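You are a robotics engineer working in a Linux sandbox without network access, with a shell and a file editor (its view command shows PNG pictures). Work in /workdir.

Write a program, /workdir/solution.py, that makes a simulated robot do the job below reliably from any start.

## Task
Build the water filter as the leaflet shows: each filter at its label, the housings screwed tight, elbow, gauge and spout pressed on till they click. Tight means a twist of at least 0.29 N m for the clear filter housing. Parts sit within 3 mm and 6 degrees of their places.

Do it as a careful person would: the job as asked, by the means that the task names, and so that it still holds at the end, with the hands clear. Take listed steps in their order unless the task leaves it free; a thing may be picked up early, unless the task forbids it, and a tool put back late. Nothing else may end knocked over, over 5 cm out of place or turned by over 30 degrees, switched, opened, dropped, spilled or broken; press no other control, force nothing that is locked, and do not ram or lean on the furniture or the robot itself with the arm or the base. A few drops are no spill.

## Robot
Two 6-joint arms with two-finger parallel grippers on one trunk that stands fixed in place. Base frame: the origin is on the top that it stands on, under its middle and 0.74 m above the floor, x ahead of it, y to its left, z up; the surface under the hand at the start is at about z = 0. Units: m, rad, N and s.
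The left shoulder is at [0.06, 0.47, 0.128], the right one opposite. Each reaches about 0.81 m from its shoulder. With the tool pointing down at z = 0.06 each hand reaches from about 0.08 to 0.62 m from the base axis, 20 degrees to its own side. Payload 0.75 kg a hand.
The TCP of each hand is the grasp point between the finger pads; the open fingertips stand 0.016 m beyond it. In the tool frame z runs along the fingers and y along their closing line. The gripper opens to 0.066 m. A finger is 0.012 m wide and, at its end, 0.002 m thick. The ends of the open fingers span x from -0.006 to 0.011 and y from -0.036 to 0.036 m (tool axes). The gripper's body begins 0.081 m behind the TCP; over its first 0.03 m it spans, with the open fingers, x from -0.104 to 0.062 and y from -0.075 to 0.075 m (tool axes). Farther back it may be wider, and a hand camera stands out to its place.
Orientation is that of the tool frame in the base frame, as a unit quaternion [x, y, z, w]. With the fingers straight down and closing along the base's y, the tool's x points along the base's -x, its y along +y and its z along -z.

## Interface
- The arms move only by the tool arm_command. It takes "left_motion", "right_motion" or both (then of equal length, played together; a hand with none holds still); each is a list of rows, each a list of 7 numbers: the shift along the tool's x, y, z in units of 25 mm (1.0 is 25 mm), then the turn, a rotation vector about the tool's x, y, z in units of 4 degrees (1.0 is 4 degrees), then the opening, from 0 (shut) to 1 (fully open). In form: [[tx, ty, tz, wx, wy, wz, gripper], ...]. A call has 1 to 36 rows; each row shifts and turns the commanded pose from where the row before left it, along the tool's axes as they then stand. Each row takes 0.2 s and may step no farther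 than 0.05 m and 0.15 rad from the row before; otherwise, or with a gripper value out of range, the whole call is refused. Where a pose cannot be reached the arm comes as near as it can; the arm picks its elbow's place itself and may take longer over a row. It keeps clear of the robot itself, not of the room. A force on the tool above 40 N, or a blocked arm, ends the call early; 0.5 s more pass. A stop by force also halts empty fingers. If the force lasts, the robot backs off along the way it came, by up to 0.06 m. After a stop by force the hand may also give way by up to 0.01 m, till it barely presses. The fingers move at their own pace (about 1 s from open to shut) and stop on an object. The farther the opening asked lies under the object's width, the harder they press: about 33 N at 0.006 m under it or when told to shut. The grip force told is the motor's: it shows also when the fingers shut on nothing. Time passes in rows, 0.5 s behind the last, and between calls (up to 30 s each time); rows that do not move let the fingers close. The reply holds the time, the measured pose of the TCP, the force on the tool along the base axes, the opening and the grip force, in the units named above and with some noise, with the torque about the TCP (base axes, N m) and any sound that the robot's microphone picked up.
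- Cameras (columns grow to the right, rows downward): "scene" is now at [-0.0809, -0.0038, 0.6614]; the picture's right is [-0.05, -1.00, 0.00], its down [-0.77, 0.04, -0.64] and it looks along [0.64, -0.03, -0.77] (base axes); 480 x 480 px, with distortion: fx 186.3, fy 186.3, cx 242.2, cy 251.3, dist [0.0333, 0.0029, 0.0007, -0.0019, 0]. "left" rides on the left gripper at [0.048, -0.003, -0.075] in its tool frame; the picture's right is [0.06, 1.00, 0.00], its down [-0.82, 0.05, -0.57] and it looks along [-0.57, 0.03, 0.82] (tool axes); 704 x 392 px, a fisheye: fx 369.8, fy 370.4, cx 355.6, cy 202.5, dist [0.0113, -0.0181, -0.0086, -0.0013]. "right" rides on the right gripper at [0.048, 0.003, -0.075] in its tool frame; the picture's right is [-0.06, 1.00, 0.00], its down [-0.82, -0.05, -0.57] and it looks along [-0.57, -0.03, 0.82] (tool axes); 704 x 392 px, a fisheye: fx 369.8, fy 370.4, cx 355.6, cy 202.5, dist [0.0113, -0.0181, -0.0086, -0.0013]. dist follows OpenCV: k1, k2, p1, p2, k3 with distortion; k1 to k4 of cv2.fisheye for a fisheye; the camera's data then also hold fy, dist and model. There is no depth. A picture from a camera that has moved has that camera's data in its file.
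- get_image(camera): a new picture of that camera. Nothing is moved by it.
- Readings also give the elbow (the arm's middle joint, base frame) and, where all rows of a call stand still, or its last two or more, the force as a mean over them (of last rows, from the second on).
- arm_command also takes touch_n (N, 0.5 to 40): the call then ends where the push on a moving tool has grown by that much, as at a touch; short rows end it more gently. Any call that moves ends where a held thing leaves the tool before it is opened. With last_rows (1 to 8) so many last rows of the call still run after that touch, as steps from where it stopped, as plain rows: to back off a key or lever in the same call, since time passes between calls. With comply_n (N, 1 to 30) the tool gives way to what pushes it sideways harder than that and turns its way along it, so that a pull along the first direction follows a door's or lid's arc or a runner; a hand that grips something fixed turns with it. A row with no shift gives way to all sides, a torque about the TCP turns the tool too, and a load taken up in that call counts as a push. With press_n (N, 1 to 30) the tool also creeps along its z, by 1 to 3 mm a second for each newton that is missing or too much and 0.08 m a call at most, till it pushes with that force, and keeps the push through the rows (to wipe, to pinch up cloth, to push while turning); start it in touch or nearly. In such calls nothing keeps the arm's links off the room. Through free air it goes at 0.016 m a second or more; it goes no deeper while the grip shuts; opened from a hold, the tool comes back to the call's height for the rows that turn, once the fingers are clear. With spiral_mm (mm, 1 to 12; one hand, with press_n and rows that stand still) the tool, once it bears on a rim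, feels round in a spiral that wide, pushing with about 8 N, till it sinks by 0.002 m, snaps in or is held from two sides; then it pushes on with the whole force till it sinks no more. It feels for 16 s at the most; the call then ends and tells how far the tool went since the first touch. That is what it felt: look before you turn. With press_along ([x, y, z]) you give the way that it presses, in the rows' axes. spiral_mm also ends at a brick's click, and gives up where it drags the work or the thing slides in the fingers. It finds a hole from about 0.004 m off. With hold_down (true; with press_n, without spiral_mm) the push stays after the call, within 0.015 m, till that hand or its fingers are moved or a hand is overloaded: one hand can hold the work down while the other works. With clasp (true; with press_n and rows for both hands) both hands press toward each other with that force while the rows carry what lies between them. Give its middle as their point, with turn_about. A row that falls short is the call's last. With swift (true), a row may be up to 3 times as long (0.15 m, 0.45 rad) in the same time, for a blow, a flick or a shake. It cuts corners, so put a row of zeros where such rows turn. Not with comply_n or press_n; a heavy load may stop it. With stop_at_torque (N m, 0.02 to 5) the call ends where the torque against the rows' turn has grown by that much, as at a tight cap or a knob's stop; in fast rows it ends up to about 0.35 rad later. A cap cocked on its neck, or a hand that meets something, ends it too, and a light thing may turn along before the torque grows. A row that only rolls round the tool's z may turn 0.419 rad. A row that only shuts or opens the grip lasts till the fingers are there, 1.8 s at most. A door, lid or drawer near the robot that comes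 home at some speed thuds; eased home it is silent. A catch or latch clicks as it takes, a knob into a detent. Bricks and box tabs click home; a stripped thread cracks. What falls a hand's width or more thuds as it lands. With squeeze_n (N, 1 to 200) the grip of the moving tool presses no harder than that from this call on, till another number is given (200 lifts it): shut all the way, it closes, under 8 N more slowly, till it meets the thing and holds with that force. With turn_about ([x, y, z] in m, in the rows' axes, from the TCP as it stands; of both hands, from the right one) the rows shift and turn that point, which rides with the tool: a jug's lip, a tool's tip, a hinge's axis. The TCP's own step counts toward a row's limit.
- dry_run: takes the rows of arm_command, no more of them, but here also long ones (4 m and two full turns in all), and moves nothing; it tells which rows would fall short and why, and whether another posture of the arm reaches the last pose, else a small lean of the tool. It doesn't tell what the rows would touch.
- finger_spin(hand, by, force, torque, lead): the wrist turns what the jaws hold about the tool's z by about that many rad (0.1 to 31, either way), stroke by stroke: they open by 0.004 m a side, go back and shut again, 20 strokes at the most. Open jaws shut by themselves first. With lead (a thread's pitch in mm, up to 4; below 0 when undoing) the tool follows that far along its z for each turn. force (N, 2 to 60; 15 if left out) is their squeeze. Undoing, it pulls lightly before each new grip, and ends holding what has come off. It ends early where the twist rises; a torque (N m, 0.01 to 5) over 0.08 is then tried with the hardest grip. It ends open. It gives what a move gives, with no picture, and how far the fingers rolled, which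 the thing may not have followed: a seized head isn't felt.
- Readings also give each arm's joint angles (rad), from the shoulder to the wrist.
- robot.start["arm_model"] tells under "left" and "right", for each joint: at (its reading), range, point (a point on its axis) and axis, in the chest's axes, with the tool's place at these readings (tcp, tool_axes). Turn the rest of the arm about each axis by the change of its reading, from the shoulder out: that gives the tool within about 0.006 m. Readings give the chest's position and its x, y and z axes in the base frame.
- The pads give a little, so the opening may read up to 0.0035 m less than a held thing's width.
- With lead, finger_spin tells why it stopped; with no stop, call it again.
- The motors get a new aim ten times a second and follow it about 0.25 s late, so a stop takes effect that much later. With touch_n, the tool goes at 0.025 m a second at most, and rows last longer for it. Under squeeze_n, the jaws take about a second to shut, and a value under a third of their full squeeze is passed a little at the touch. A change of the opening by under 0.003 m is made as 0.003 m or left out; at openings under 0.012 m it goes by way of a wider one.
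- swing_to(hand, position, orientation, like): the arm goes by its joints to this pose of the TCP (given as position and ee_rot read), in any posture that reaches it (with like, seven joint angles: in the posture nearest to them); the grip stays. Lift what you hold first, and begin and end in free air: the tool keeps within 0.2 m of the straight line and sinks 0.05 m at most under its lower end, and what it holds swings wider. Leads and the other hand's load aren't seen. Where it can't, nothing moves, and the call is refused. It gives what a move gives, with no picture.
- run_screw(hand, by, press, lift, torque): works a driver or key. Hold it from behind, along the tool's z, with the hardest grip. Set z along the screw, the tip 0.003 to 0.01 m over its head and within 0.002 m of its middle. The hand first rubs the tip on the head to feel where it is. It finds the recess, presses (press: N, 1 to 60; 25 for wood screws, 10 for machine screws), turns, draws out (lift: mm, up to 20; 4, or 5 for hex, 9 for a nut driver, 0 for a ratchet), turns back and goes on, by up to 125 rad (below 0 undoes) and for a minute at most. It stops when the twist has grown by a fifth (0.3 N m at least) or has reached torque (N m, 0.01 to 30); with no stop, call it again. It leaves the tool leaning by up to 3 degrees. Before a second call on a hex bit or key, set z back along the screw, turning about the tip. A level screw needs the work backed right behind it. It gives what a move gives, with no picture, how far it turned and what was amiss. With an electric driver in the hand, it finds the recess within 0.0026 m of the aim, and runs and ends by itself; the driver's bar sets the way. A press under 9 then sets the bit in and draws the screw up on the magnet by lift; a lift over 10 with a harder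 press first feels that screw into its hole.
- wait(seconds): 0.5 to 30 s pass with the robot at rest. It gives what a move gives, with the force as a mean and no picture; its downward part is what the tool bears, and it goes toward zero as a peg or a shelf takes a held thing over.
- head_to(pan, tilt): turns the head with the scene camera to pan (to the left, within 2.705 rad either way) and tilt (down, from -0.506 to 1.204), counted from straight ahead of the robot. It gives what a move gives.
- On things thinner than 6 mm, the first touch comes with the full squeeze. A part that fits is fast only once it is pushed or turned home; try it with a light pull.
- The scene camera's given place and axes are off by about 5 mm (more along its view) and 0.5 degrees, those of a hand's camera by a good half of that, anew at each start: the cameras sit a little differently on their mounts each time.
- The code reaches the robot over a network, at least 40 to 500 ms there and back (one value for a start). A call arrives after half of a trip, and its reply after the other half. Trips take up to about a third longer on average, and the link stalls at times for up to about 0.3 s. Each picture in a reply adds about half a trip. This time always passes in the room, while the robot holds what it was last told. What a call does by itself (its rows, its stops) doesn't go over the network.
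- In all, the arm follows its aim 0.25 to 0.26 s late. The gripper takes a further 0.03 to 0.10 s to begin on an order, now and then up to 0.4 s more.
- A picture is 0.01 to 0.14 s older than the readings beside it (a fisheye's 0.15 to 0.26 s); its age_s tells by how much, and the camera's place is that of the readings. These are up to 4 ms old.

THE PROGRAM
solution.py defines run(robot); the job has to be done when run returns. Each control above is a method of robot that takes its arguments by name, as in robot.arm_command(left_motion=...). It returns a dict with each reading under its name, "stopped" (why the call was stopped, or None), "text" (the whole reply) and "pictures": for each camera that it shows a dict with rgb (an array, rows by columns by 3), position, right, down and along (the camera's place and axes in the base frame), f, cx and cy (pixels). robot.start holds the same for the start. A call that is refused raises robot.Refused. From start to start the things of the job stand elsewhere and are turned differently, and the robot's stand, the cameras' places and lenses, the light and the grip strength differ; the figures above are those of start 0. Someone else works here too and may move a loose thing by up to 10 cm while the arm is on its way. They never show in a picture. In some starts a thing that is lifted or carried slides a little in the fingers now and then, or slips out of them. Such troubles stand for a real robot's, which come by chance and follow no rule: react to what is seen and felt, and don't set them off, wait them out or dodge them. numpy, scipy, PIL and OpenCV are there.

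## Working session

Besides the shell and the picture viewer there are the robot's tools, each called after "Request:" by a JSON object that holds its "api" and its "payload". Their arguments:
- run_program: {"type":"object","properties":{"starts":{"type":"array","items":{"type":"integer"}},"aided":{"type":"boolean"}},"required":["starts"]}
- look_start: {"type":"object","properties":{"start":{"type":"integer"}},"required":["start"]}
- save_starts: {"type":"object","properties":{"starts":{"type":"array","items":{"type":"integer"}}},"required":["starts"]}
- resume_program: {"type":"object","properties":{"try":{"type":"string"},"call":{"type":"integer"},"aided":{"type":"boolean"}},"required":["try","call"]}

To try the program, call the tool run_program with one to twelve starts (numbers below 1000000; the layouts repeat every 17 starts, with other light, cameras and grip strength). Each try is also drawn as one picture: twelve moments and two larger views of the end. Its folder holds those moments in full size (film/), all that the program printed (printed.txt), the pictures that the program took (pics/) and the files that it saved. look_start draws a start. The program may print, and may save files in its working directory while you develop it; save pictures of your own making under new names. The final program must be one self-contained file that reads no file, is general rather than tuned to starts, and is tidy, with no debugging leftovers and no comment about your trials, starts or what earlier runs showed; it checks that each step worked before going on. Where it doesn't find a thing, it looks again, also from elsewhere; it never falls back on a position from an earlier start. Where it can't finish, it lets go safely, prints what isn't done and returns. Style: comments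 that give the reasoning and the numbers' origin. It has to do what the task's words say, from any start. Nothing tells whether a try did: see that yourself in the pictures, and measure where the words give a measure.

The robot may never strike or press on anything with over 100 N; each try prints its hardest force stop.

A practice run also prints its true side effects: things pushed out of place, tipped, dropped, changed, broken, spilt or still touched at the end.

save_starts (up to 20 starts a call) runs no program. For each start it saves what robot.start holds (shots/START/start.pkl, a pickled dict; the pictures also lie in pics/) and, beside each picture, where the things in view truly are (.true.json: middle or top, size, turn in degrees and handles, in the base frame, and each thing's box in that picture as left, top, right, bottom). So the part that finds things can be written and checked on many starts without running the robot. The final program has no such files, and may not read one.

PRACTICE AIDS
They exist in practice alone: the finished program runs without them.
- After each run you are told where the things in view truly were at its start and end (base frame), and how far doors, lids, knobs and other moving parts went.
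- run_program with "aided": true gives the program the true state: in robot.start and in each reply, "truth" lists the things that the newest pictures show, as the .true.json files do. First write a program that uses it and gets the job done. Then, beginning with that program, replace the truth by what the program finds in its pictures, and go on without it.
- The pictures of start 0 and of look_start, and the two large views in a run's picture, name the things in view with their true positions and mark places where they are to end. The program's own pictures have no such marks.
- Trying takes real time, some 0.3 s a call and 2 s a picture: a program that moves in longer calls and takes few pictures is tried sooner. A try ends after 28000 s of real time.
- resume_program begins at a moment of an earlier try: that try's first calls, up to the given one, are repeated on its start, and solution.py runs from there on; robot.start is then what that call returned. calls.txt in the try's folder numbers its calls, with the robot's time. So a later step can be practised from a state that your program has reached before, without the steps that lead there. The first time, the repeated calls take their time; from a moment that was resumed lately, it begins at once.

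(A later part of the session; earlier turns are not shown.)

```bash
cd /workdir && wc -l src/*.py dev/*.py && cat src/10_geom.py src/20_shapes.py
```

```text
    84 src/10_geom.py
   258 src/20_shapes.py
   215 src/25_vision.py
   267 src/30_arm.py
   131 src/40_room.py
   195 src/50_lookout.py
    19 dev/a1.py
    13 dev/a2.py
    23 dev/a3.py
    31 dev/a4.py
    25 dev/a5.py
    10 dev/a6.py
     7 dev/b1.py
    15 dev/b2.py
    16 dev/b3.py
     8 dev/c1.py
    14 dev/c2.py
    29 dev/c3.py
     8 dev/c4.py
    14 dev/c5.py
    14 dev/c6.py
     1 dev/cals.py
    10 dev/crop.py
    50 dev/devlib.py
    44 dev/dims.py
    16 dev/e1.py
    27 dev/e2.py
    32 dev/e3.py
    26 dev/e4.py
    22 dev/e5.py
    37 dev/e6.py
    26 dev/e7.py
    27 dev/e8.py
    20 dev/e9.py
    41 dev/explib.py
   104 dev/fit0.py
    32 dev/fit1.py
    33 dev/kin.py
     6 dev/layouts.py
    43 dev/lib0.py
     7 dev/m.py
   176 dev/mock.py
    13 dev/mont.py
    34 dev/pre.py
    61 dev/pre2.py
     7 dev/s1.py
     9 dev/t_survey.py
    37 dev/vis0.py
  2337 total
import copy
import itertools

import cv2
import numpy as np
from scipy.optimize import least_squares
from scipy.spatial.transform import Rotation

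MM = 0.001
DEG = np.pi / 180
UP = np.array([0.0, 0.0, 1.0])


# ------------------------------------------------------------------ poses
# A pose is a 4 x 4 matrix; the helpers also take stacks of them.

def shift(x=0.0, y=0.0, z=0.0):
    xyz = np.stack(np.broadcast_arrays(x, y, z), -1)
    pose = np.tile(np.eye(4), xyz.shape[:-1] + (1, 1))
    pose[..., :3, 3] = xyz
    return pose


def turn(axis, angle):
    i, j = {"x": (1, 2), "y": (2, 0), "z": (0, 1)}[axis]
    pose = np.tile(np.eye(4), np.shape(angle) + (1, 1))
    pose[..., i, i] = pose[..., j, j] = np.cos(angle)
    pose[..., j, i] = np.sin(angle)
    pose[..., i, j] = -np.sin(angle)
    return pose


def inverse(pose):
    return np.linalg.inv(pose)


def apply(pose, points):
    return np.asarray(points) @ np.swapaxes(pose[..., :3, :3], -1, -2) + pose[..., None, :3, 3]


def from_vector(vector):
    """The pose of a shift and a rotation vector."""
    pose = shift(*vector[:3])
    pose[:3, :3] = cv2.Rodrigues(np.array(vector[3:6], float))[0]
    return pose


def to_vector(pose):
    return np.r_[pose[:3, 3], Rotation.from_matrix(pose[:3, :3]).as_rotvec()]


def blend(start, end, share):
    return start @ from_vector(to_vector(inverse(start) @ end) * share)


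def yaw_of(pose):
    return np.arctan2(pose[1, 0], pose[0, 0])


def lean_of(pose):
    return np.arccos(np.clip(pose[2, 2], -1, 1))


def upright(pose):
    return shift(*pose[:3, 3]) @ turn("z", yaw_of(pose))


def wrap(angle):
    return (angle + np.pi) % (2 * np.pi) - np.pi


def norm(vectors):
    return np.linalg.norm(vectors, axis=-1)


def unit(vectors):
    return vectors / (norm(vectors)[..., None] + 1e-12)


def lattice(*axes):
    """All combinations of the values, one a row."""
    return np.stack(np.meshgrid(*axes, indexing="ij"), -1).reshape(-1, len(axes)).astype(float)


# ------------------------------------------------------------------ shapes
# Sizes are given in mm; they were measured in close pictures of the parts and of the gripper.
# Each thing has its origin in the middle of its foot and z along its axis.

# How the inside of an edge differs from its outside, as weights on log(red, green, blue).
# Such ratios don't change with exposure or colour cast.
BLUE, RED, ANY = np.array([-1.0, 0, 1]), np.array([1.0, -1, 0]), np.zeros(3)
LIGHT, DARK = np.ones(3) / 3, -np.ones(3) / 3


def edge(points, along, outward, fan, contrast, radius=0.0):
    """Samples of an edge, one a row. It is an outline where the line of sight grazes its
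    rounding (radius) at a normal that lies within fan degrees of outward."""
    rows = np.zeros((len(points), 14))
    rows[:, 0:3], rows[:, 3:6], rows[:, 6:9] = np.array(points) * MM, along, outward
    rows[:, 9], rows[:, 10], rows[:, 11:] = radius * MM, np.cos(fan * DEG), contrast
    return rows


def rim(radius, z, face, contrast, count=24, rounding=0.0):
    """A top (face 1), bottom (-1) or painted (0) circle; a radius below 0 makes it a hole's."""
    angle = (np.arange(count) + 0.5) * 2 * np.pi / count
    radial = np.c_[np.cos(angle), np.sin(angle), 0 * angle]
    return edge(radial * (radius - rounding) + [0, 0, z - face * rounding], np.cross(UP, radial),
                unit(radial + face * UP), 45 if face else 90, contrast, rounding)


def tube(points, radius, contrast):
    along = unit(np.gradient(np.array(points, float), axis=0))
    return np.vstack([edge(points, side * along, 0, 180, contrast, radius) for side in (1, -1)])


def wall(radius, low, high, contrast, count=4):
    return tube(np.linspace([0, 0, low], [0, 0, high], count), radius, contrast)


def border(corners, face, contrast, step, rounding=0.0):
    """The sides of a polygon whose corners run anticlockwise as seen from above."""
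    sides = []
    for start, end in zip(np.array(corners, float), np.roll(corners, -1, 0)):
        outward = unit(np.cross(end - start, UP))
        points = np.linspace(start, end, int(norm(end - start) / step) + 2)[1:-1]
        sides.append(edge(points - rounding * (outward + UP), unit(end - start),
                          unit(outward + face * UP), 45 if face else 90, contrast, rounding))
    return np.vstack(sides)


def oblong(x, y, half_x, half_y, z):
    return [(x + i * half_x, y + j * half_y, z) for i, j in ((-1, -1), (1, -1), (1, 1), (-1, 1))]


def put(pose, rows):
    rows = rows.copy()
    rows[:, :9] = (rows[:, :9].reshape(-1, 3) @ pose[:3, :3].T).reshape(-1, 9)
    rows[:, :3] += pose[:3, 3]
    return rows


def box(x, y, z, pose=np.eye(4)):
    """A solid is a pose and (half sizes, radius of its upright corners)."""
    spans = np.array([x, y, z]) * MM
    return pose @ shift(*spans.mean(1)), np.r_[np.ptp(spans, axis=1) / 2, 0]


def rod(start, end, radius):
    start, end = np.array(start) * MM, np.array(end) * MM
    x, y, z = unit(end - start)
    pose = shift(*(start + end) / 2) @ turn("z", np.arctan2(y, x)) @ turn("y", np.arccos(z))
    return pose, np.array([radius * MM, radius * MM, norm(end - start) / 2, radius * MM])


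def post(radius, low, high, x=0.0, y=0.0):
    return rod((x, y, low), (x, y, high), radius)


def distance(points, solids, within=0.06):
    """Signed distance from each point to the nearest solid, cut off at within."""
    flat = np.ascontiguousarray(points.reshape(-1, 3).T)
    nearest = np.full(flat.shape[1], within)
    if solids and len(nearest):
        poses, sizes = (np.array(column) for column in zip(*solids))
        extent = (np.abs(poses[:, :3, :3]) @ sizes[:, :3, None])[..., 0] + within
        close = (poses[:, :3, 3] + extent > flat.min(1)) & (poses[:, :3, 3] - extent < flat.max(1))
        for pose, size in zip(inverse(poses[close.all(1)]), sizes[close.all(1)]):
            over = np.abs(pose[:3, :3] @ flat + pose[:3, 3:]) - size[:3, None]
            near = np.flatnonzero(over.max(0) < within)
            x, y, z = over[:, near]
            side = corner_distance(x + size[3], y + size[3]) - size[3]
            nearest[near] = np.minimum(nearest[near], corner_distance(side, z))
    return nearest.reshape(points.shape[:-1])


def corner_distance(a, b):
    return np.hypot(np.maximum(a, 0), np.maximum(b, 0)) + np.minimum(np.maximum(a, b), 0)


def skin(solids, step=12 * MM):
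    """Points on the surfaces of solids."""
    points = []
    for pose, size in solids:
        grid = lattice(*[np.linspace(-1, 1, int(2 * half / step) + 2) for half in size[:3]])
        grid = grid[np.abs(grid).max(1) == 1]
        if size[3]:
            grid[:, :2] *= (np.abs(grid[:, :2]).max(1) / (norm(grid[:, :2]) + 1e-9))[:, None]
        points.append(apply(pose, grid * size[:3]))
    return np.vstack(points)


TIP = 14.5 * MM                                        # where the fingers end, found by touch
PAD = np.array([2.5, 0, 11]) * MM                      # the middle of the pads' ends
AZIMUTH_STEP = 15 * DEG
AROUND = turn("z", np.arange(24) * AZIMUTH_STEP)


def pinch(point, azimuth, tilt, pad=PAD):
    """The tool's pose with its pads at a point (mm), leaning back from the vertical (degrees)."""
    return (shift(*np.multiply(point, MM)) @ turn("z", azimuth * DEG)
            @ turn("y", np.pi - tilt * DEG) @ shift(*-np.array(pad)))


class Kind:
    """What a sort of thing looks like, what room it takes, and how it may be gripped.

    core: the edges that are the same however it is turned; rest: the others.
    pinches: (point between the pads, azimuth of the hand, width there). With any_side,
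    each of them holds just as well when it is turned about the thing's axis.
    """

    def __init__(self, core, rest, solids, pinches=(), tilts=(0, 15, 30, 45), any_side=True,
                 opaque=None, lean=0.5, enough=0.35):
        self.lean, self.enough = lean, enough
        self.core = np.vstack(core) if core else None
        self.edges = np.vstack(core + rest)
        self.round, self.any_side = not rest, any_side
        self.solids = solids
        self.opaque = solids if opaque is None else opaque
        self.height = self.edges[:, 2].max()
        if pinches:
            self.skin = skin(solids)
            self.grips = np.array([pinch(point, azimuth, tilt)
                                   for point, azimuth, _ in pinches for tilt in tilts])
            self.widths = np.repeat([width * MM for _, _, width in pinches], len(tilts))
            # No corner of a fingertip may reach more than 1 mm below the thing's foot.
            lowest = apply(self.grips, [[8 * MM, 0, TIP]])[:, 0, 2]
            self.grips[:, 2, 3] += np.maximum(-1 * MM - lowest, 0)


PLATE, SOCKET, PIN, NIPPLE = 34, 52, 68, 48            # heights on the base, from the table
SOCKETS = [(-90, 0), (0, 0), (90, 0)]                  # its origin is under the middle socket
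LABELS = [(-121, -49), (-31, -49), (59, -49)]          # the coloured squares
NIPPLES = [(-170, 18), (-170, -32), (170, 0)]          # IN, GAUGE, OUT


def stud(x, y, radius, top, count):
    return put(shift(x * MM, y * MM), np.vstack([
        rim(radius, top, 1, BLUE, count, 1.5), rim(radius, PLATE, -1, BLUE, count),
        wall(radius, PLATE + 6, top - 3, BLUE, 3)]))


BASE = Kind(
    [stud(0, 0, 23.2, SOCKET, 32)],
    [stud(x, y, 23.2, SOCKET, 32) for x, y in SOCKETS[::2]]
    + [stud(x, y, 5, NIPPLE, 10) for x, y in NIPPLES]
    + [border(oblong(x, y, 7.3, 7.3, PLATE), 0, DARK, 3.5) for x, y in LABELS]
    + [border(oblong(0, -12, 200, 55, PLATE), 1, BLUE, 12, 4)],
    [box((-200, 200), (-67, 43), (0, PLATE))]
    + [post(radius, PLATE, top, x, y) for x, y in SOCKETS for radius, top in ((23, SOCKET), (6, PIN))]
    + [post(5, PLATE, NIPPLE, x, y) for x, y in NIPPLES])

RING = Kind(
    [rim(radius, z, face, DARK, 24, 1.9) for radius in (29, -23.7) for z, face in ((4, 1), (0, -1))],
    [], [post(28.5, 0, 4)], [((0, y, 2), 0, 4.5) for y in (-26.25, 26.25)], opaque=[])

FILTER = Kind(
    [rim(19.3, 100, 1, LIGHT, 32, 2), rim(7, 98, 0, DARK, 16), wall(19, 8, 92, ANY, 10),
     rim(19.2, 0, -1, ANY, 24, 2)],
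    [], [post(19, 0, 100)], [((0, 0, 80), 0, 37)])

HOUSING = Kind(
    [rim(28.7, 19, 1, BLUE, 32), rim(28.7, 0, -1, BLUE, 40), wall(28.7, 3, 16, BLUE),
     wall(27.2, 35, 112, ANY, 8), rim(27.2, 122, 1, ANY, 24, 6)],
    [], [post(28.5, 0, 19), post(27, 19, 122)], [((-2.5, 0, 100), 0, 54)], opaque=[post(28.5, 0, 19)])

ELBOW_ARM = shift(z=27.7 * MM) @ turn("y", -np.pi / 2)
ELBOW = Kind(
    [rim(6.1, 36, 0, LIGHT, 12), rim(8.3, 33.5, 1, LIGHT, 20), rim(11.1, 19.2, 1, LIGHT, 20, 1),
     wall(11.1, 3, 15, LIGHT, 3), rim(11.1, 0, -1, LIGHT, 20)],
    [put(ELBOW_ARM, np.vstack([wall(7, 11, 22, LIGHT, 6), rim(5.5, 27.5, 1, BLUE, 20),
                               rim(-5.5, 23.5, 0, BLUE, 20)]))],
    [post(11, 0, 19), post(8.3, 19, 33.5), rod((0, 0, 27.7), (-23, 0, 27.7), 7),
     rod((0, 0, 27.7), (-27, 0, 27.7), 5.5), post(6, 33, 36)],
    [((0, 0, 28), a, 16.5) for a in (0, 180)] + [((-9.25, 0, 28), a, 35.5) for a in (90, 270)],
    any_side=False)

DIAL = [turn("z", (225 - 27 * k) * DEG) for k in range(11)]        # the needle rests on the first
GAUGE = Kind(
    [rim(18.2, 35.8, 0, LIGHT, 28), rim(1.9, 36, 0, DARK, 8), rim(20, 23, -1, ANY, 20),
     wall(11, 3, 18, ANY), rim(11, 0, -1, ANY, 12)],
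    [put(DIAL[0], border(oblong(9, 0, 6, 0.5, 36), 0, RED, 1.6))]
    + [put(tick, border(oblong(15.5, 0, 1.5, 0.4, 35.5), 0, DARK, 2)) for tick in DIAL[1:]],
    [post(11, 0, 23), post(20, 23, 36)], [((0, 0, 29), 0, 38.5)])

NECK = [(0, -36 + 36 * np.cos(a), 151 + 36 * np.sin(a)) for a in np.linspace(0, np.pi, 19)]
NECK += [(0, -72, 145), (0, -72, 139)]
SPOUT = Kind(
    [wall(11, 3, 38, ANY, 6), rim(11, 0, -1, ANY, 16), rim(11, 42, 1, ANY, 16),
     wall(4.2, 50, 144, ANY, 14)],
    [tube(NECK, 4.2, ANY)],
    [post(11, 0, 43), post(4.2, 43, 151)] + [rod(a, b, 4.5) for a, b in zip(NECK[::4], NECK[4::4])],
    [((0, 0, z), 0, 8) for z in (58, 105)], tilts=(55, 65, 75), lean=3)


def tray(half_x, half_y, height):
    walls = [box((-half_x, half_x), (y - 2, y + 2), (0, height)) for y in (2 - half_y, half_y - 2)]
    walls += [box((x - 2, x + 2), (-half_y, half_y), (0, height)) for x in (2 - half_x, half_x - 2)]
    return Kind([], [border(oblong(0, 0, half_x, half_y, height / 2), 0, BLUE, 20)], walls)


LEFT_TRAY, RIGHT_TRAY = tray(140, 110, 13), tray(140, 100, 20)

# The leaflet leans back on an easel; its origin is under the middle of the easel.
LEAFLET = Kind(
    [], [border([(-96, -210, 2), (30, -210, 265), (30, 210, 265), (-96, 210, 2)], 0, LIGHT, 25)],
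    [box((0, 150), (-215, 215), (0, 297), shift(-0.102) @ turn("y", 25.5 * DEG))])

# The gripper in the tool's frame: rail, camera, side box with its bracket, motor, wrist.
HAND = [box((-20, 21), (-76, 76), (-100, -74)), box((21, 64), (-12, 12), (-93, -72)),
        box((-112, -62), (-24, 24), (-141, -95)), box((-62, -40), (-14, 14), (-135, -110)),
        box((-40, 15), (-25, 25), (-140, -86)), post(42, -232, -140)]
# Sections of a finger: z, then its span in x, and in y counted from its pad outward.
FINGER = np.array([[14.5, -3, 8, 0, 2.5], [-10, -14, 17, 2, 13], [-42, -27, 29, 5, 25],
                   [-74, -21, 21, 5, 25]]) * MM


def finger(side, gap):
    """Points on the left (side 1) or right (-1) finger."""
    heights = np.array([14.5, 8, 0, -10, -21, -32, -42, -53, -64, -74]) * MM
    points = []
    for z in heights:
        x0, x1, y0, y1 = [np.interp(-z, -FINGER[:, 0], column) for column in FINGER.T[1:]]
        across = np.linspace(x0, x1, int((x1 - x0) / (14 * MM)) + 2)
        points.append(lattice(across, side * (gap / 2 + np.array([y0, y1])), [z]))
    return np.vstack(points)


class Thing:
    def __init__(self, name, kind, pose=None):
        self.name, self.kind, self.pose = name, kind, pose

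    @property
    def place(self):
        return self.pose[:3, 3]

    def solids(self, opaque=False):
        solids = self.kind.opaque if opaque else self.kind.solids
        return [] if self.pose is None else [(self.pose @ pose, size) for pose, size in solids]
```

```bash
cd /workdir && cat src/25_vision.py src/30_arm.py
```

```text
# ------------------------------------------------------------------ vision
# Things are found by laying their outlines over the pictures: score() tries many poses
# roughly, fit() draws one of them onto the edges to a fraction of a pixel.

class View:
    """A picture, with the true pose of its camera."""

    def __init__(self, picture, pose, fingers=()):
        self.pose = pose
        self.focal = np.float32([picture["f"], picture["fy"]])
        self.centre = np.float32([picture["cx"], picture["cy"]])
        self.dist, self.fisheye = np.float32(picture["dist"]), picture["model"] == "fisheye"
        # The offset keeps the grain of nearly black pixels from counting as contrast.
        self.colour = cv2.GaussianBlur(picture["rgb"].astype(np.float32), (0, 0), 0.7) + 12
        self.log = np.log(self.colour)
        self.clear = np.zeros(self.colour.shape[:2], np.uint8)
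        self.clear[1:-1, 1:-1] = 1
        self.clear = cv2.erode(self.without(fingers).clear, np.ones((5, 5), np.uint8))
        self.screens = []                              # solids of the other arm at that time

    def without(self, hulls):
        """This view, less what lies behind these sets of points."""
        view = copy.copy(self)
        view.clear = self.clear.copy()
        for points in hulls:
            cv2.fillConvexPoly(view.clear, cv2.convexHull(self.project(points).astype(np.int32)), 0)
        return view

    def project(self, points):
        return self.pixels(*np.moveaxis((points - self.pose[:3, 3]) @ self.pose[:3, :3], -1, 0))

    def pixels(self, x, y, z):
        k = self.dist
        if self.fisheye:
            off = np.sqrt(x * x + y * y) + 1e-9
            angle = np.arctan2(off, z)
            s = np.minimum(angle, 1.2) ** 2
            gain = angle * (1 + s * (k[0] + s * (k[1] + s * (k[2] + s * k[3])))) / off
            x, y = x * gain, y * gain
        else:
            x, y = np.clip([x, y] / np.maximum(z, 1e-3), -3, 3)
            s = x * x + y * y
            gain = 1 + s * (k[0] + s * (k[1] + s * k[4]))
            x, y = (x * gain + 2 * k[2] * x * y + k[3] * (s + 2 * x * x),
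                    y * gain + 2 * k[3] * x * y + k[2] * (s + 2 * y * y))
        return np.stack([x * self.focal[0] + self.centre[0], y * self.focal[1] + self.centre[1]], -1)


def sample(image, pixels):
    return cv2.remap(image, np.float32(pixels), None, cv2.INTER_LINEAR, None, cv2.BORDER_REPLICATE)


def outline(edges, poses):
    """For a thing at these poses in a camera's frame: the outline's points, its outward normals,
    its tangents (each coordinate x poses x samples), and which samples are outline at all."""
    edges, poses = np.float32(edges), np.float32(poses)
    turned = np.moveaxis(poses[:, :3, :3], 1, 0)
    centre = turned @ edges[:, 0:3].T + poses[:, :3, 3].T[..., None]
    along, outward = turned @ edges[:, 3:6].T, turned @ edges[:, 6:9].T
    back = along * (centre * along).sum(0) - centre
    span = np.sqrt((back * back).sum(0)) + 1e-6
    back /= span
    side = along[[1, 2, 0]] * back[[2, 0, 1]] - along[[2, 0, 1]] * back[[1, 2, 0]]
    sine = np.minimum(edges[:, 9] / span, 1)
    normal = back * sine + side * np.copysign(np.sqrt(1 - sine ** 2), (side * outward).sum(0) + 1e-6)
    shows = ((normal * outward).sum(0) > edges[:, 10]) & (sine < 0.8)
    return centre + normal * edges[:, 9], normal, along, shows


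def score(edges, poses, views, blur):
    """From -1 to 1: how well the contrasts across the outline, probed blur metres to either
    side, are those expected. Contrast along an edge counts against it."""
    if len(poses) > 1000:
        return np.concatenate([score(edges, poses[k:k + 1000], views, blur)
                               for k in range(0, len(poses), 1000)])
    contrast, unsigned = np.float32(edges[:, 11:]), ~edges[:, 11:].any(1)
    total, count = 0, 0.15 * len(edges)
    for view in views:
        point, normal, along, shows = outline(edges, inverse(view.pose) @ poses)
        at = view.pixels(*point)
        out, on = view.pixels(*point + blur * normal) - at, view.pixels(*point + blur * along) - at
        step = sample(view.log, at - out) - sample(view.log, at + out)
        answer = np.einsum("psc,sc->ps", step, contrast)
        if unsigned.any():
            drift = sample(view.log, at - on) - sample(view.log, at + on)
            answer = np.where(unsigned, (np.abs(step) - np.abs(drift)) @ np.float32(LIGHT), answer)
        shows &= sample(view.clear, at) > 0
        total = total + (np.clip(answer / 0.25, -1, 1) * shows).sum(1)
        count = count + shows.sum(1)
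    return total / count


def best_poses(edges, poses, views, blur, count=1):
    """The best few poses. Of very many, most are first weeded out with a part of the edges."""
    if len(poses) > 1500:
        some = edges[np.linspace(0, len(edges) - 1, min(40, len(edges))).astype(int)]
        poses = poses[np.argsort(-score(some, poses, views, blur))[:600]]
    return poses[np.argsort(-score(edges, poses, views, blur))[:count]]


def in_sight(points, eye, solids):
    """Which of the points no solid hides from the eye."""
    shares = np.r_[0.008, 0.014, 0.022, 0.035, np.arange(0.05, 0.9, 0.04)]
    rays = points[..., None, :] + (eye - points)[..., None, :] * shares[:, None]
    return distance(rays, solids, 0.0).min(-1) > -1 * MM


def visible_edges(thing, view, others):
    """The samples of the thing's outline that this view should show."""
    edges = thing.kind.edges
    point, normal, _, shows = outline(edges, (inverse(view.pose) @ thing.pose)[None])
    shows = shows[0] & (sample(view.clear, view.pixels(*point))[0] > 0)
    screens = view.screens + [solid for other in others if other is not thing
                              for solid in other.solids(opaque=True)]
    if not thing.kind.round:
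        screens = screens + thing.solids(opaque=True)
    beside = apply(view.pose, (point + 1.2 * MM * normal)[:, 0, shows].T)
    return edges[shows][in_sight(beside, view.pose[:3, 3], screens)]


def find_edges(edges, pose, view, reach):
    """Look up to reach pixels across the outline for the picture's edge. Gives the outline's
    points and normals, its pixels per metre, the edge's offset in pixels, and where one is."""
    point, normal, along, _ = outline(edges, (inverse(view.pose) @ pose)[None])
    at = view.pixels(*point)[0]
    out = (view.pixels(*point + MM * normal)[0] - at) / MM
    on = unit(view.pixels(*point + MM * along)[0] - at)[:, None]
    steps = np.arange(-reach - 2, reach + 2.1, 0.5)
    line = at[:, None] + unit(out)[:, None] * steps[:, None]
    colour = sum(sample(view.colour, line + k * on) for k in (-1.2, 0, 1.2)) / 3
    slope = norm(colour[:, 5:-3] - colour[:, 3:-5])
    agrees = np.einsum("psc,pc->ps", np.log(colour[:, 1:-7] / colour[:, 7:-1]), edges[:, 11:])
    agrees[~edges[:, 11:].any(1)] = 1
    before, here, after = slope[:, :-2], slope[:, 1:-1], slope[:, 2:]
    steps = steps[5:-5]
    merit = (((here >= before) & (here > after) & (here > 4)) * np.sqrt(here)
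             * np.clip(0.5 + agrees[:, 1:-1] / 0.15, 0.25, 1) / (1 + (steps / reach) ** 2))
    best = np.arange(len(edges)), merit.argmax(1)
    bend = np.minimum(before[best] - 2 * here[best] + after[best], -1e-6)
    offset = steps[best[1]] + 0.25 * np.clip((before[best] - after[best]) / bend, -1, 1)
    return (apply(view.pose, point[:, 0].T), normal[:, 0].T @ view.pose[:3, :3].T, norm(out),
            offset, merit[best] > 0)


def spread(across, height, lean, yaw):
    """How far a pose may be off (mm and degrees), as standard deviations in the base's axes."""
    return np.array([across * MM, across * MM, height * MM, lean * DEG, lean * DEG, yaw * DEG])


def nudge(pose, change):
    """Shift a pose, and turn it about its own origin, along the base's axes."""
    change = np.asarray(change)
    moved = shift(*np.moveaxis(pose[:3, 3] + change[..., :3], -1, 0))
    moved[..., :3, :3] = Rotation.from_rotvec(change[..., 3:]).as_matrix() @ pose[:3, :3]
    return moved


SCATTER = np.random.default_rng(0).normal(size=(360, 6))


def home_in(edges, pose, views, loose, blurs):
    """A better pose within about loose of this one. Round by round, the best poses are
    scattered less widely and scored more sharply."""
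    middle, poses = shift(*edges[:, :3].mean(0)), pose[None]
    for blur in blurs:
        changes = np.array_split(SCATTER * loose * (blur / blurs[0]) ** 1.5, len(poses))
        poses = np.concatenate([poses] + [nudge(pose @ middle, change) @ inverse(middle)
                                          for pose, change in zip(poses, changes)])
        poses = best_poses(edges, poses, views, blur * MM, 5)
    return poses[0]


def best_turn(kind, pose, views):
    """The turn about its own axis in which a thing that isn't round matches best."""
    turns = pose @ turn("z", np.arange(0, 360, 3) * DEG)
    return best_poses(kind.edges[len(kind.core):], turns, views, (3 if kind is SPOUT else 1.5) * MM)[0]


def fit(thing, loose, views, others=(), reaches=(6, 4, 3), eye=spread(0.4, 0.4, 0.05, 0.05)):
    """Move a thing onto its edges, as far as loose allows. The first camera is taken as right;
    the others may be off by eye.

    Gives the share of the visible outline that lies on an edge, the pose's covariance, and the
    cameras' poses.
    """
    views = [copy.copy(view) for view in views]
    bodies = [thing] + views
    stiffness = np.concatenate([loose, eye / 1000] + [eye] * (len(views) - 1)) ** -2.0
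    moved = np.zeros(len(stiffness))
    sights = [(v, visible_edges(thing, view, others)) for v, view in enumerate(views, 1)]
    sights = [sight for sight in sights if len(sight[1])]
    if not sights:
        return 0.0, np.diag(loose ** 2), [view.pose for view in views]
    for reach in reaches:
        blocks = []
        for v, edges in sights:
            point, normal, scale, offset, found = find_edges(edges, thing.pose, bodies[v], reach)
            block = np.zeros((len(edges), len(moved)))
            for index, sign in ((0, 1), (v, -1)):
                lever = np.cross(point - bodies[index].pose[:3, 3], normal)
                block[:, 6 * index:6 * index + 6] = sign * scale[:, None] * np.c_[normal, lever]
            blocks.append((block, offset, found))
        slopes, offset, found = (np.concatenate(column) for column in zip(*blocks))
        change = np.zeros(len(moved))
        for width in np.geomspace(reach, max(reach / 5, 0.7), 5):      # outliers fade out
            weight = found / (1 + ((offset - slopes @ change) / width) ** 2) ** 2
            firmness = slopes.T @ (slopes * weight[:, None]) + np.diag(stiffness)
            change = np.linalg.solve(firmness, slopes.T @ (weight * offset) - stiffness * moved)
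        moved += change
        for body, step in zip(bodies, change.reshape(-1, 6)):
            body.pose = nudge(body.pose, step)
    on_edge = found & (np.abs(offset - slopes @ change) < 1.2)
    return on_edge.sum() / (len(on_edge) + 4), inverse(firmness)[:6, :6], [v.pose for v in views]


# ------------------------------------------------------------------ arms

OPEN = 0.066
ROW_UNITS = np.repeat([25 * MM, 4 * DEG], 3)
HAND_SKIN = np.vstack([skin(HAND[:2], 14 * MM), skin(HAND[2:], 24 * MM)])


class Trouble(Exception):
    """Something didn't go as planned; the step is tried again from how things then stand."""


class Link:
    """The robot, with its latest readings and a count of the clicks that it has heard."""

    def __init__(self, robot):
        self.robot = robot
        self.state = dict(robot.start)
        self.clicks = 0

    def call(self, name, **arguments):
        try:
            reply = getattr(self.robot, name)(**arguments)
        except self.robot.Refused as refusal:
            raise Trouble(f"a call was refused: {refusal}") from refusal
        self.state.update(reply)
        self.clicks += any(line.startswith("heard") and ("snap" in line or "click" in line)
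                           for line in reply["text"].splitlines())
        return reply


def camera_pose(picture):
    pose = shift(*picture["position"])
    axes = np.array([picture["right"], picture["down"], picture["along"]]).T
    pose[:3, :3] = Rotation.from_matrix(axes).as_matrix()
    return pose


def rows_for(step):
    """A step of the tool as one row, or as several where one may not go that far."""
    vector = np.round(to_vector(step), 7)
    if norm(vector[:3]) < 0.049 and norm(vector[3:]) < (0.148 if vector[:5].any() else 0.415):
        return [vector / ROW_UNITS]
    half = from_vector(vector / 2)
    return rows_for(half) + rows_for(inverse(half) @ step)


class Arm:
    """One arm: its kinematics, their calibration, the room it takes and its basic moves.

    Joints: waist, shoulder, elbow, forearm roll, wrist pitch, wrist roll, the rolls counted
    as on the right arm. Poses given to and by an Arm are true ones, not the motors' readings.
    errors: 6 joint offsets, the shoulder's shift and turn, the camera's shift and turn.
    """

    STIFFNESS = np.array([65, 215, 410, 52, 75, 9.0])  # N m / rad, measured against a fixed grip

    def __init__(self, link, side):
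        self.link, self.side = link, side
        model = link.state["arm_model"][side]
        real = [0, 1, 3, 4, 5, 6]                      # the third joint listed cannot move
        points = np.array(model["point"]) + link.state["chest position"]
        way = model["axis"][0][2]
        self.real, self.sign = real, np.array([way, 1, 1, way, 1, way])
        self.ends = np.array(model["range"])[real] + [0.02, -0.02]
        self.shoulder = points[1]
        self.upper = norm(points[3] - points[1])
        self.fore = norm(points[5] - points[3])
        self.hand = norm(np.array(model["tcp"]) - model["point"][5])
        waist = way * model["at"][0]
        out = (points[3] - points[1]) @ [np.cos(waist), np.sin(waist), 0]
        self.crook = np.arctan2(out, points[3, 2] - points[1, 2]) - model["at"][1]
        # Plans keep short of the joints' ends, of a straight elbow and of where the wrist flips.
        self.limits = self.ends + [0.08, -0.08]
        self.limits[2:5] = [self.crook + 0.28, 2.6], [-2.4, 2.4], [0.3, 2.1]
        tool = self.chain(np.array(model["at"])[real] * self.sign)[-1]
        self.mount = inverse(tool) @ camera_pose(link.state["pictures"][side])
        self.errors = np.zeros(18)
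        self.gap = OPEN                                # as commanded
        self.slack = np.zeros(6)                       # command less reading less sag
        self.held, self.hold, self.grip = None, None, None   # what, its pose in the tool, how

    # ---- kinematics

    def chain(self, q):
        """Poses of elbow, wrist and tool as the motors would read them."""
        q = np.moveaxis(q, -1, 0)
        elbow = (shift(*self.shoulder) @ turn("z", q[0]) @ turn("y", q[1] + self.crook)
                 @ shift(z=self.upper))
        wrist = elbow @ turn("y", q[2] - self.crook) @ shift(z=self.fore)
        tool = wrist @ turn("z", q[3]) @ turn("y", q[4]) @ turn("z", q[5]) @ shift(z=self.hand)
        return elbow, wrist, tool

    def unchain(self, tool, least_bend=0.0):
        """Inverse of chain, elbow up. A pose out of reach is drawn in at the same height."""
        x, y, z = np.moveaxis(tool[..., :3, 3] - self.hand * tool[..., :3, 2] - self.shoulder, -1, 0)
        squares, product = self.upper ** 2 + self.fore ** 2, 2 * self.upper * self.fore
        bend = np.arccos(np.clip((x * x + y * y + z * z - squares) / product, -1, np.cos(least_bend)))
        span = np.sqrt(squares + product * np.cos(bend))
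        waist = np.arctan2(y, x)
        lean = (np.arccos(np.minimum(z / span, 1))
                - np.arctan2(self.fore * np.sin(bend), self.upper + self.fore * np.cos(bend)))
        rest = turn("y", -lean - bend) @ turn("z", -waist) @ tool
        return np.stack([waist, lean - self.crook, bend + self.crook,
                         np.arctan2(rest[..., 1, 2], rest[..., 0, 2]),
                         np.arccos(np.clip(rest[..., 2, 2], -1, 1)),
                         np.arctan2(rest[..., 2, 1], -rest[..., 2, 0])], -1)

    def root(self):
        return shift(*self.shoulder) @ from_vector(self.errors[6:12]) @ shift(*-self.shoulder)

    def tool_at(self, q):
        return self.root() @ self.chain(q + self.errors[:6])[-1]

    def eye(self):
        """The camera's pose in the tool's frame."""
        return shift(*self.errors[12:15]) @ self.mount @ from_vector(np.r_[0, 0, 0, self.errors[15:]])

    def joints_near(self, tool):
        """Joint readings that put the tool as near to that pose as it comes."""
        return np.clip(self.unchain(inverse(self.root()) @ tool, 0.18) - self.errors[:6], *self.ends.T)

    def joints_for(self, tool):
        """Joint readings that put the tool there; NaN where no plan should count on it."""
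        q = self.joints_near(tool)
        allowed = ((q > self.limits[:, 0]) & (q < self.limits[:, 1])).all(-1, keepdims=True)
        return np.where(allowed, q, np.nan)

    # ---- readings

    def reading(self, name):
        return np.array(self.link.state[f"{self.side}_{name}"])

    @property
    def q(self):
        """Joint angles; the position reading has finer steps than the angles, so it is used."""
        tool = self.chain(self.reading("joint angles")[self.real] * self.sign)[-1]
        tool[:3, 3] = self.reading("position")
        return self.unchain(tool)

    @property
    def tool(self):
        return self.tool_at(self.q)

    # ---- the room it takes

    def bones(self, q):
        """Shoulder, elbow and wrist points."""
        elbow, wrist, _ = (self.root() @ pose for pose in self.chain(q + self.errors[:6]))
        return self.shoulder + 0 * elbow[..., :3, 3], elbow[..., :3, 3], wrist[..., :3, 3]

    def solids(self, q=None):
        q = self.q if q is None else q
        tool, (shoulder, elbow, wrist) = self.tool_at(q), np.array(self.bones(q)) / MM
        half = self.reading("finger_gap") / 2 / MM
        fingers = [box(x, side * (half + np.array(y)), z) for side in (1, -1) for x, y, z in
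                   (((-10, 14), (0, 9), (-10, 14)), ((-25, 27), (3, 23), (-74, -10)))]
        return ([(tool @ pose, size) for pose, size in HAND + fingers]
                + [rod(shoulder, elbow, 50), rod(elbow, wrist, 40)])

    def clearance(self, q, solids, gap=None, load=True):
        """Least distance from arm, hand and load to the solids, for each joint vector."""
        gap = self.reading("finger_gap") if gap is None else gap
        points = np.vstack([finger(1, gap), finger(-1, gap), HAND_SKIN])
        allowance = 5 * MM * (points[:, 2] > 0)        # fingertips are meant to come close
        if load and self.held:
            points = np.vstack([points, apply(self.hold, self.held.kind.skin)])
            allowance = np.pad(allowance, (0, len(points) - len(allowance)))
        shoulder, elbow, wrist = self.bones(q)
        links = np.concatenate([np.linspace((shoulder + elbow) / 2, elbow, 4, axis=-2),
                                np.linspace(elbow, wrist, 10, axis=-2)], -2)
        return np.minimum((distance(apply(self.tool_at(q), points), solids, 0.04) + allowance).min(-1),
                          distance(links, solids, 0.08).min(-1) - 0.04)

    # ---- moves

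    def sag(self, q):
        """Command less reading in the middle of the dead band: gravity bends the servos."""
        sag = np.zeros(np.shape(q))
        sag[..., 1] = -0.036 * norm(self.chain(q)[1][..., :2, 3] - self.shoulder[:2])
        sag[..., 2] = -0.007
        return sag

    def dead_band(self):
        """How far a joint's command must lead before friction lets it move (rad): a little
        under what small steps to and fro show, so as never to overshoot."""
        return np.array([0.002, -0.72 * self.sag(self.q)[1], 0.005, 0.0023, 0.0026, 0.0024])

    def bearing_down(self, q, point, force):
        """The command with which the arm at q pushes straight down at a point."""
        moved = self.tool_at(q + 1e-5 * np.eye(6)) @ inverse(self.tool_at(q))
        sinking = (point[2] - apply(moved, [point])[:, 0, 2]) / 1e-5
        return q + [0, 0.01, 0.002, 0, 0, 0] + force * sinking / self.STIFFNESS

    def send(self, rows, **options):
        """Run rows; gives why they were stopped, or None."""
        rows = [[*map(float, row), self.gap / OPEN] for row in rows]
        for first in range(0, len(rows), 36):
            stopped = self.link.call("arm_command", **{self.side + "_motion": rows[first:first + 36]},
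                                     **options)["stopped"]
            if stopped:
                self.slack = np.zeros(6)
                break
        if self.held:
            self.held.pose = self.tool @ self.hold
        if stopped and "stop_at_torque" not in options:
            raise Trouble(f"the {self.side} arm was stopped: {stopped}")
        return stopped

    def play(self, aims, rest=0, **options):
        """One row for each joint vector in aims, then rows at rest."""
        aims = np.vstack([self.q + self.slack, aims])
        if np.isnan(aims).any():
            raise Trouble(f"out of the {self.side} arm's reach")
        poses = self.chain(aims + self.sag(aims))[-1]
        rows = [row for step in inverse(poses[:-1]) @ poses[1:] for row in rows_for(step)]
        stopped = self.send(rows + [np.zeros(6)] * rest, **options)
        if not stopped:
            self.slack = aims[-1] - self.q
        return stopped

    def follow(self, path, rest=0):
        """Run through joint vectors in free air, leading each joint by its dead band. Gives
        what the joints fell short beyond it; the next move makes that up."""
        band, slack, aims = self.dead_band(), self.slack, []
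        steps = np.diff(np.vstack([self.q, path]), axis=0)
        for q, step in zip(path, steps):
            slack = np.clip(slack + band * step / 0.001, -band, band)
            aims.append(q + slack)
        self.play(aims, rest)
        shortfall = self.slack
        self.slack = np.where(np.abs(steps[-1]) > 0.01, slack, np.clip(shortfall, -band, band))
        return shortfall - self.slack

    def line(self, tool, step=15 * MM, rest=0):
        """Straight move of the tool, so far a row; it is drawn in where the reach ends."""
        start = self.tool
        way = to_vector(inverse(start) @ tool)
        count = int(max(norm(way[:3]) / step, norm(way[3:]) / 0.1)) + 1
        poses = np.array([blend(start, tool, (k + 1) / count) for k in range(count)])
        return self.follow(self.joints_near(poses), rest)

    def creep(self, tool, point=PAD, across=1 * MM, height=1.2 * MM, step=None):
        """Correct until a point of the tool's frame is where that pose puts it, sinking by at
        most step between corrections. Gives how far above that something held it up, else 0."""
        goal, preload, owed = apply(tool, [point])[0], 0, 0
        for _ in range(10):
            miss = apply(self.tool, [point])[0] - goal
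            LOG("    creep", miss / MM, self.reading("wrist_force"))  #DEV
            if abs(miss[2]) < height and norm(miss[:2]) < across:
                return 0
            if owed > 4 * MM:                          # about 8 N at the arm's 2 N/mm
                self.slack = self.slack + preload
                self.play([self.q + self.slack - preload])
                return miss[2]
            sink = min(miss[2], step or np.inf)
            shortfall = self.line(shift(z=miss[2] - sink) @ tool, 4 * MM)
            sunk = goal[2] + miss[2] - apply(self.tool, [point])[0, 2]
            stuck = sink > height and sunk < 0.4 * sink
            preload, owed = (preload + shortfall, owed + sink - sunk) if stuck else (0, 0)
        return 0

    def jaws(self, gap, **options):
        self.gap = gap
        self.send([np.zeros(6)], **options)
        return float(self.reading("finger_gap"))
```

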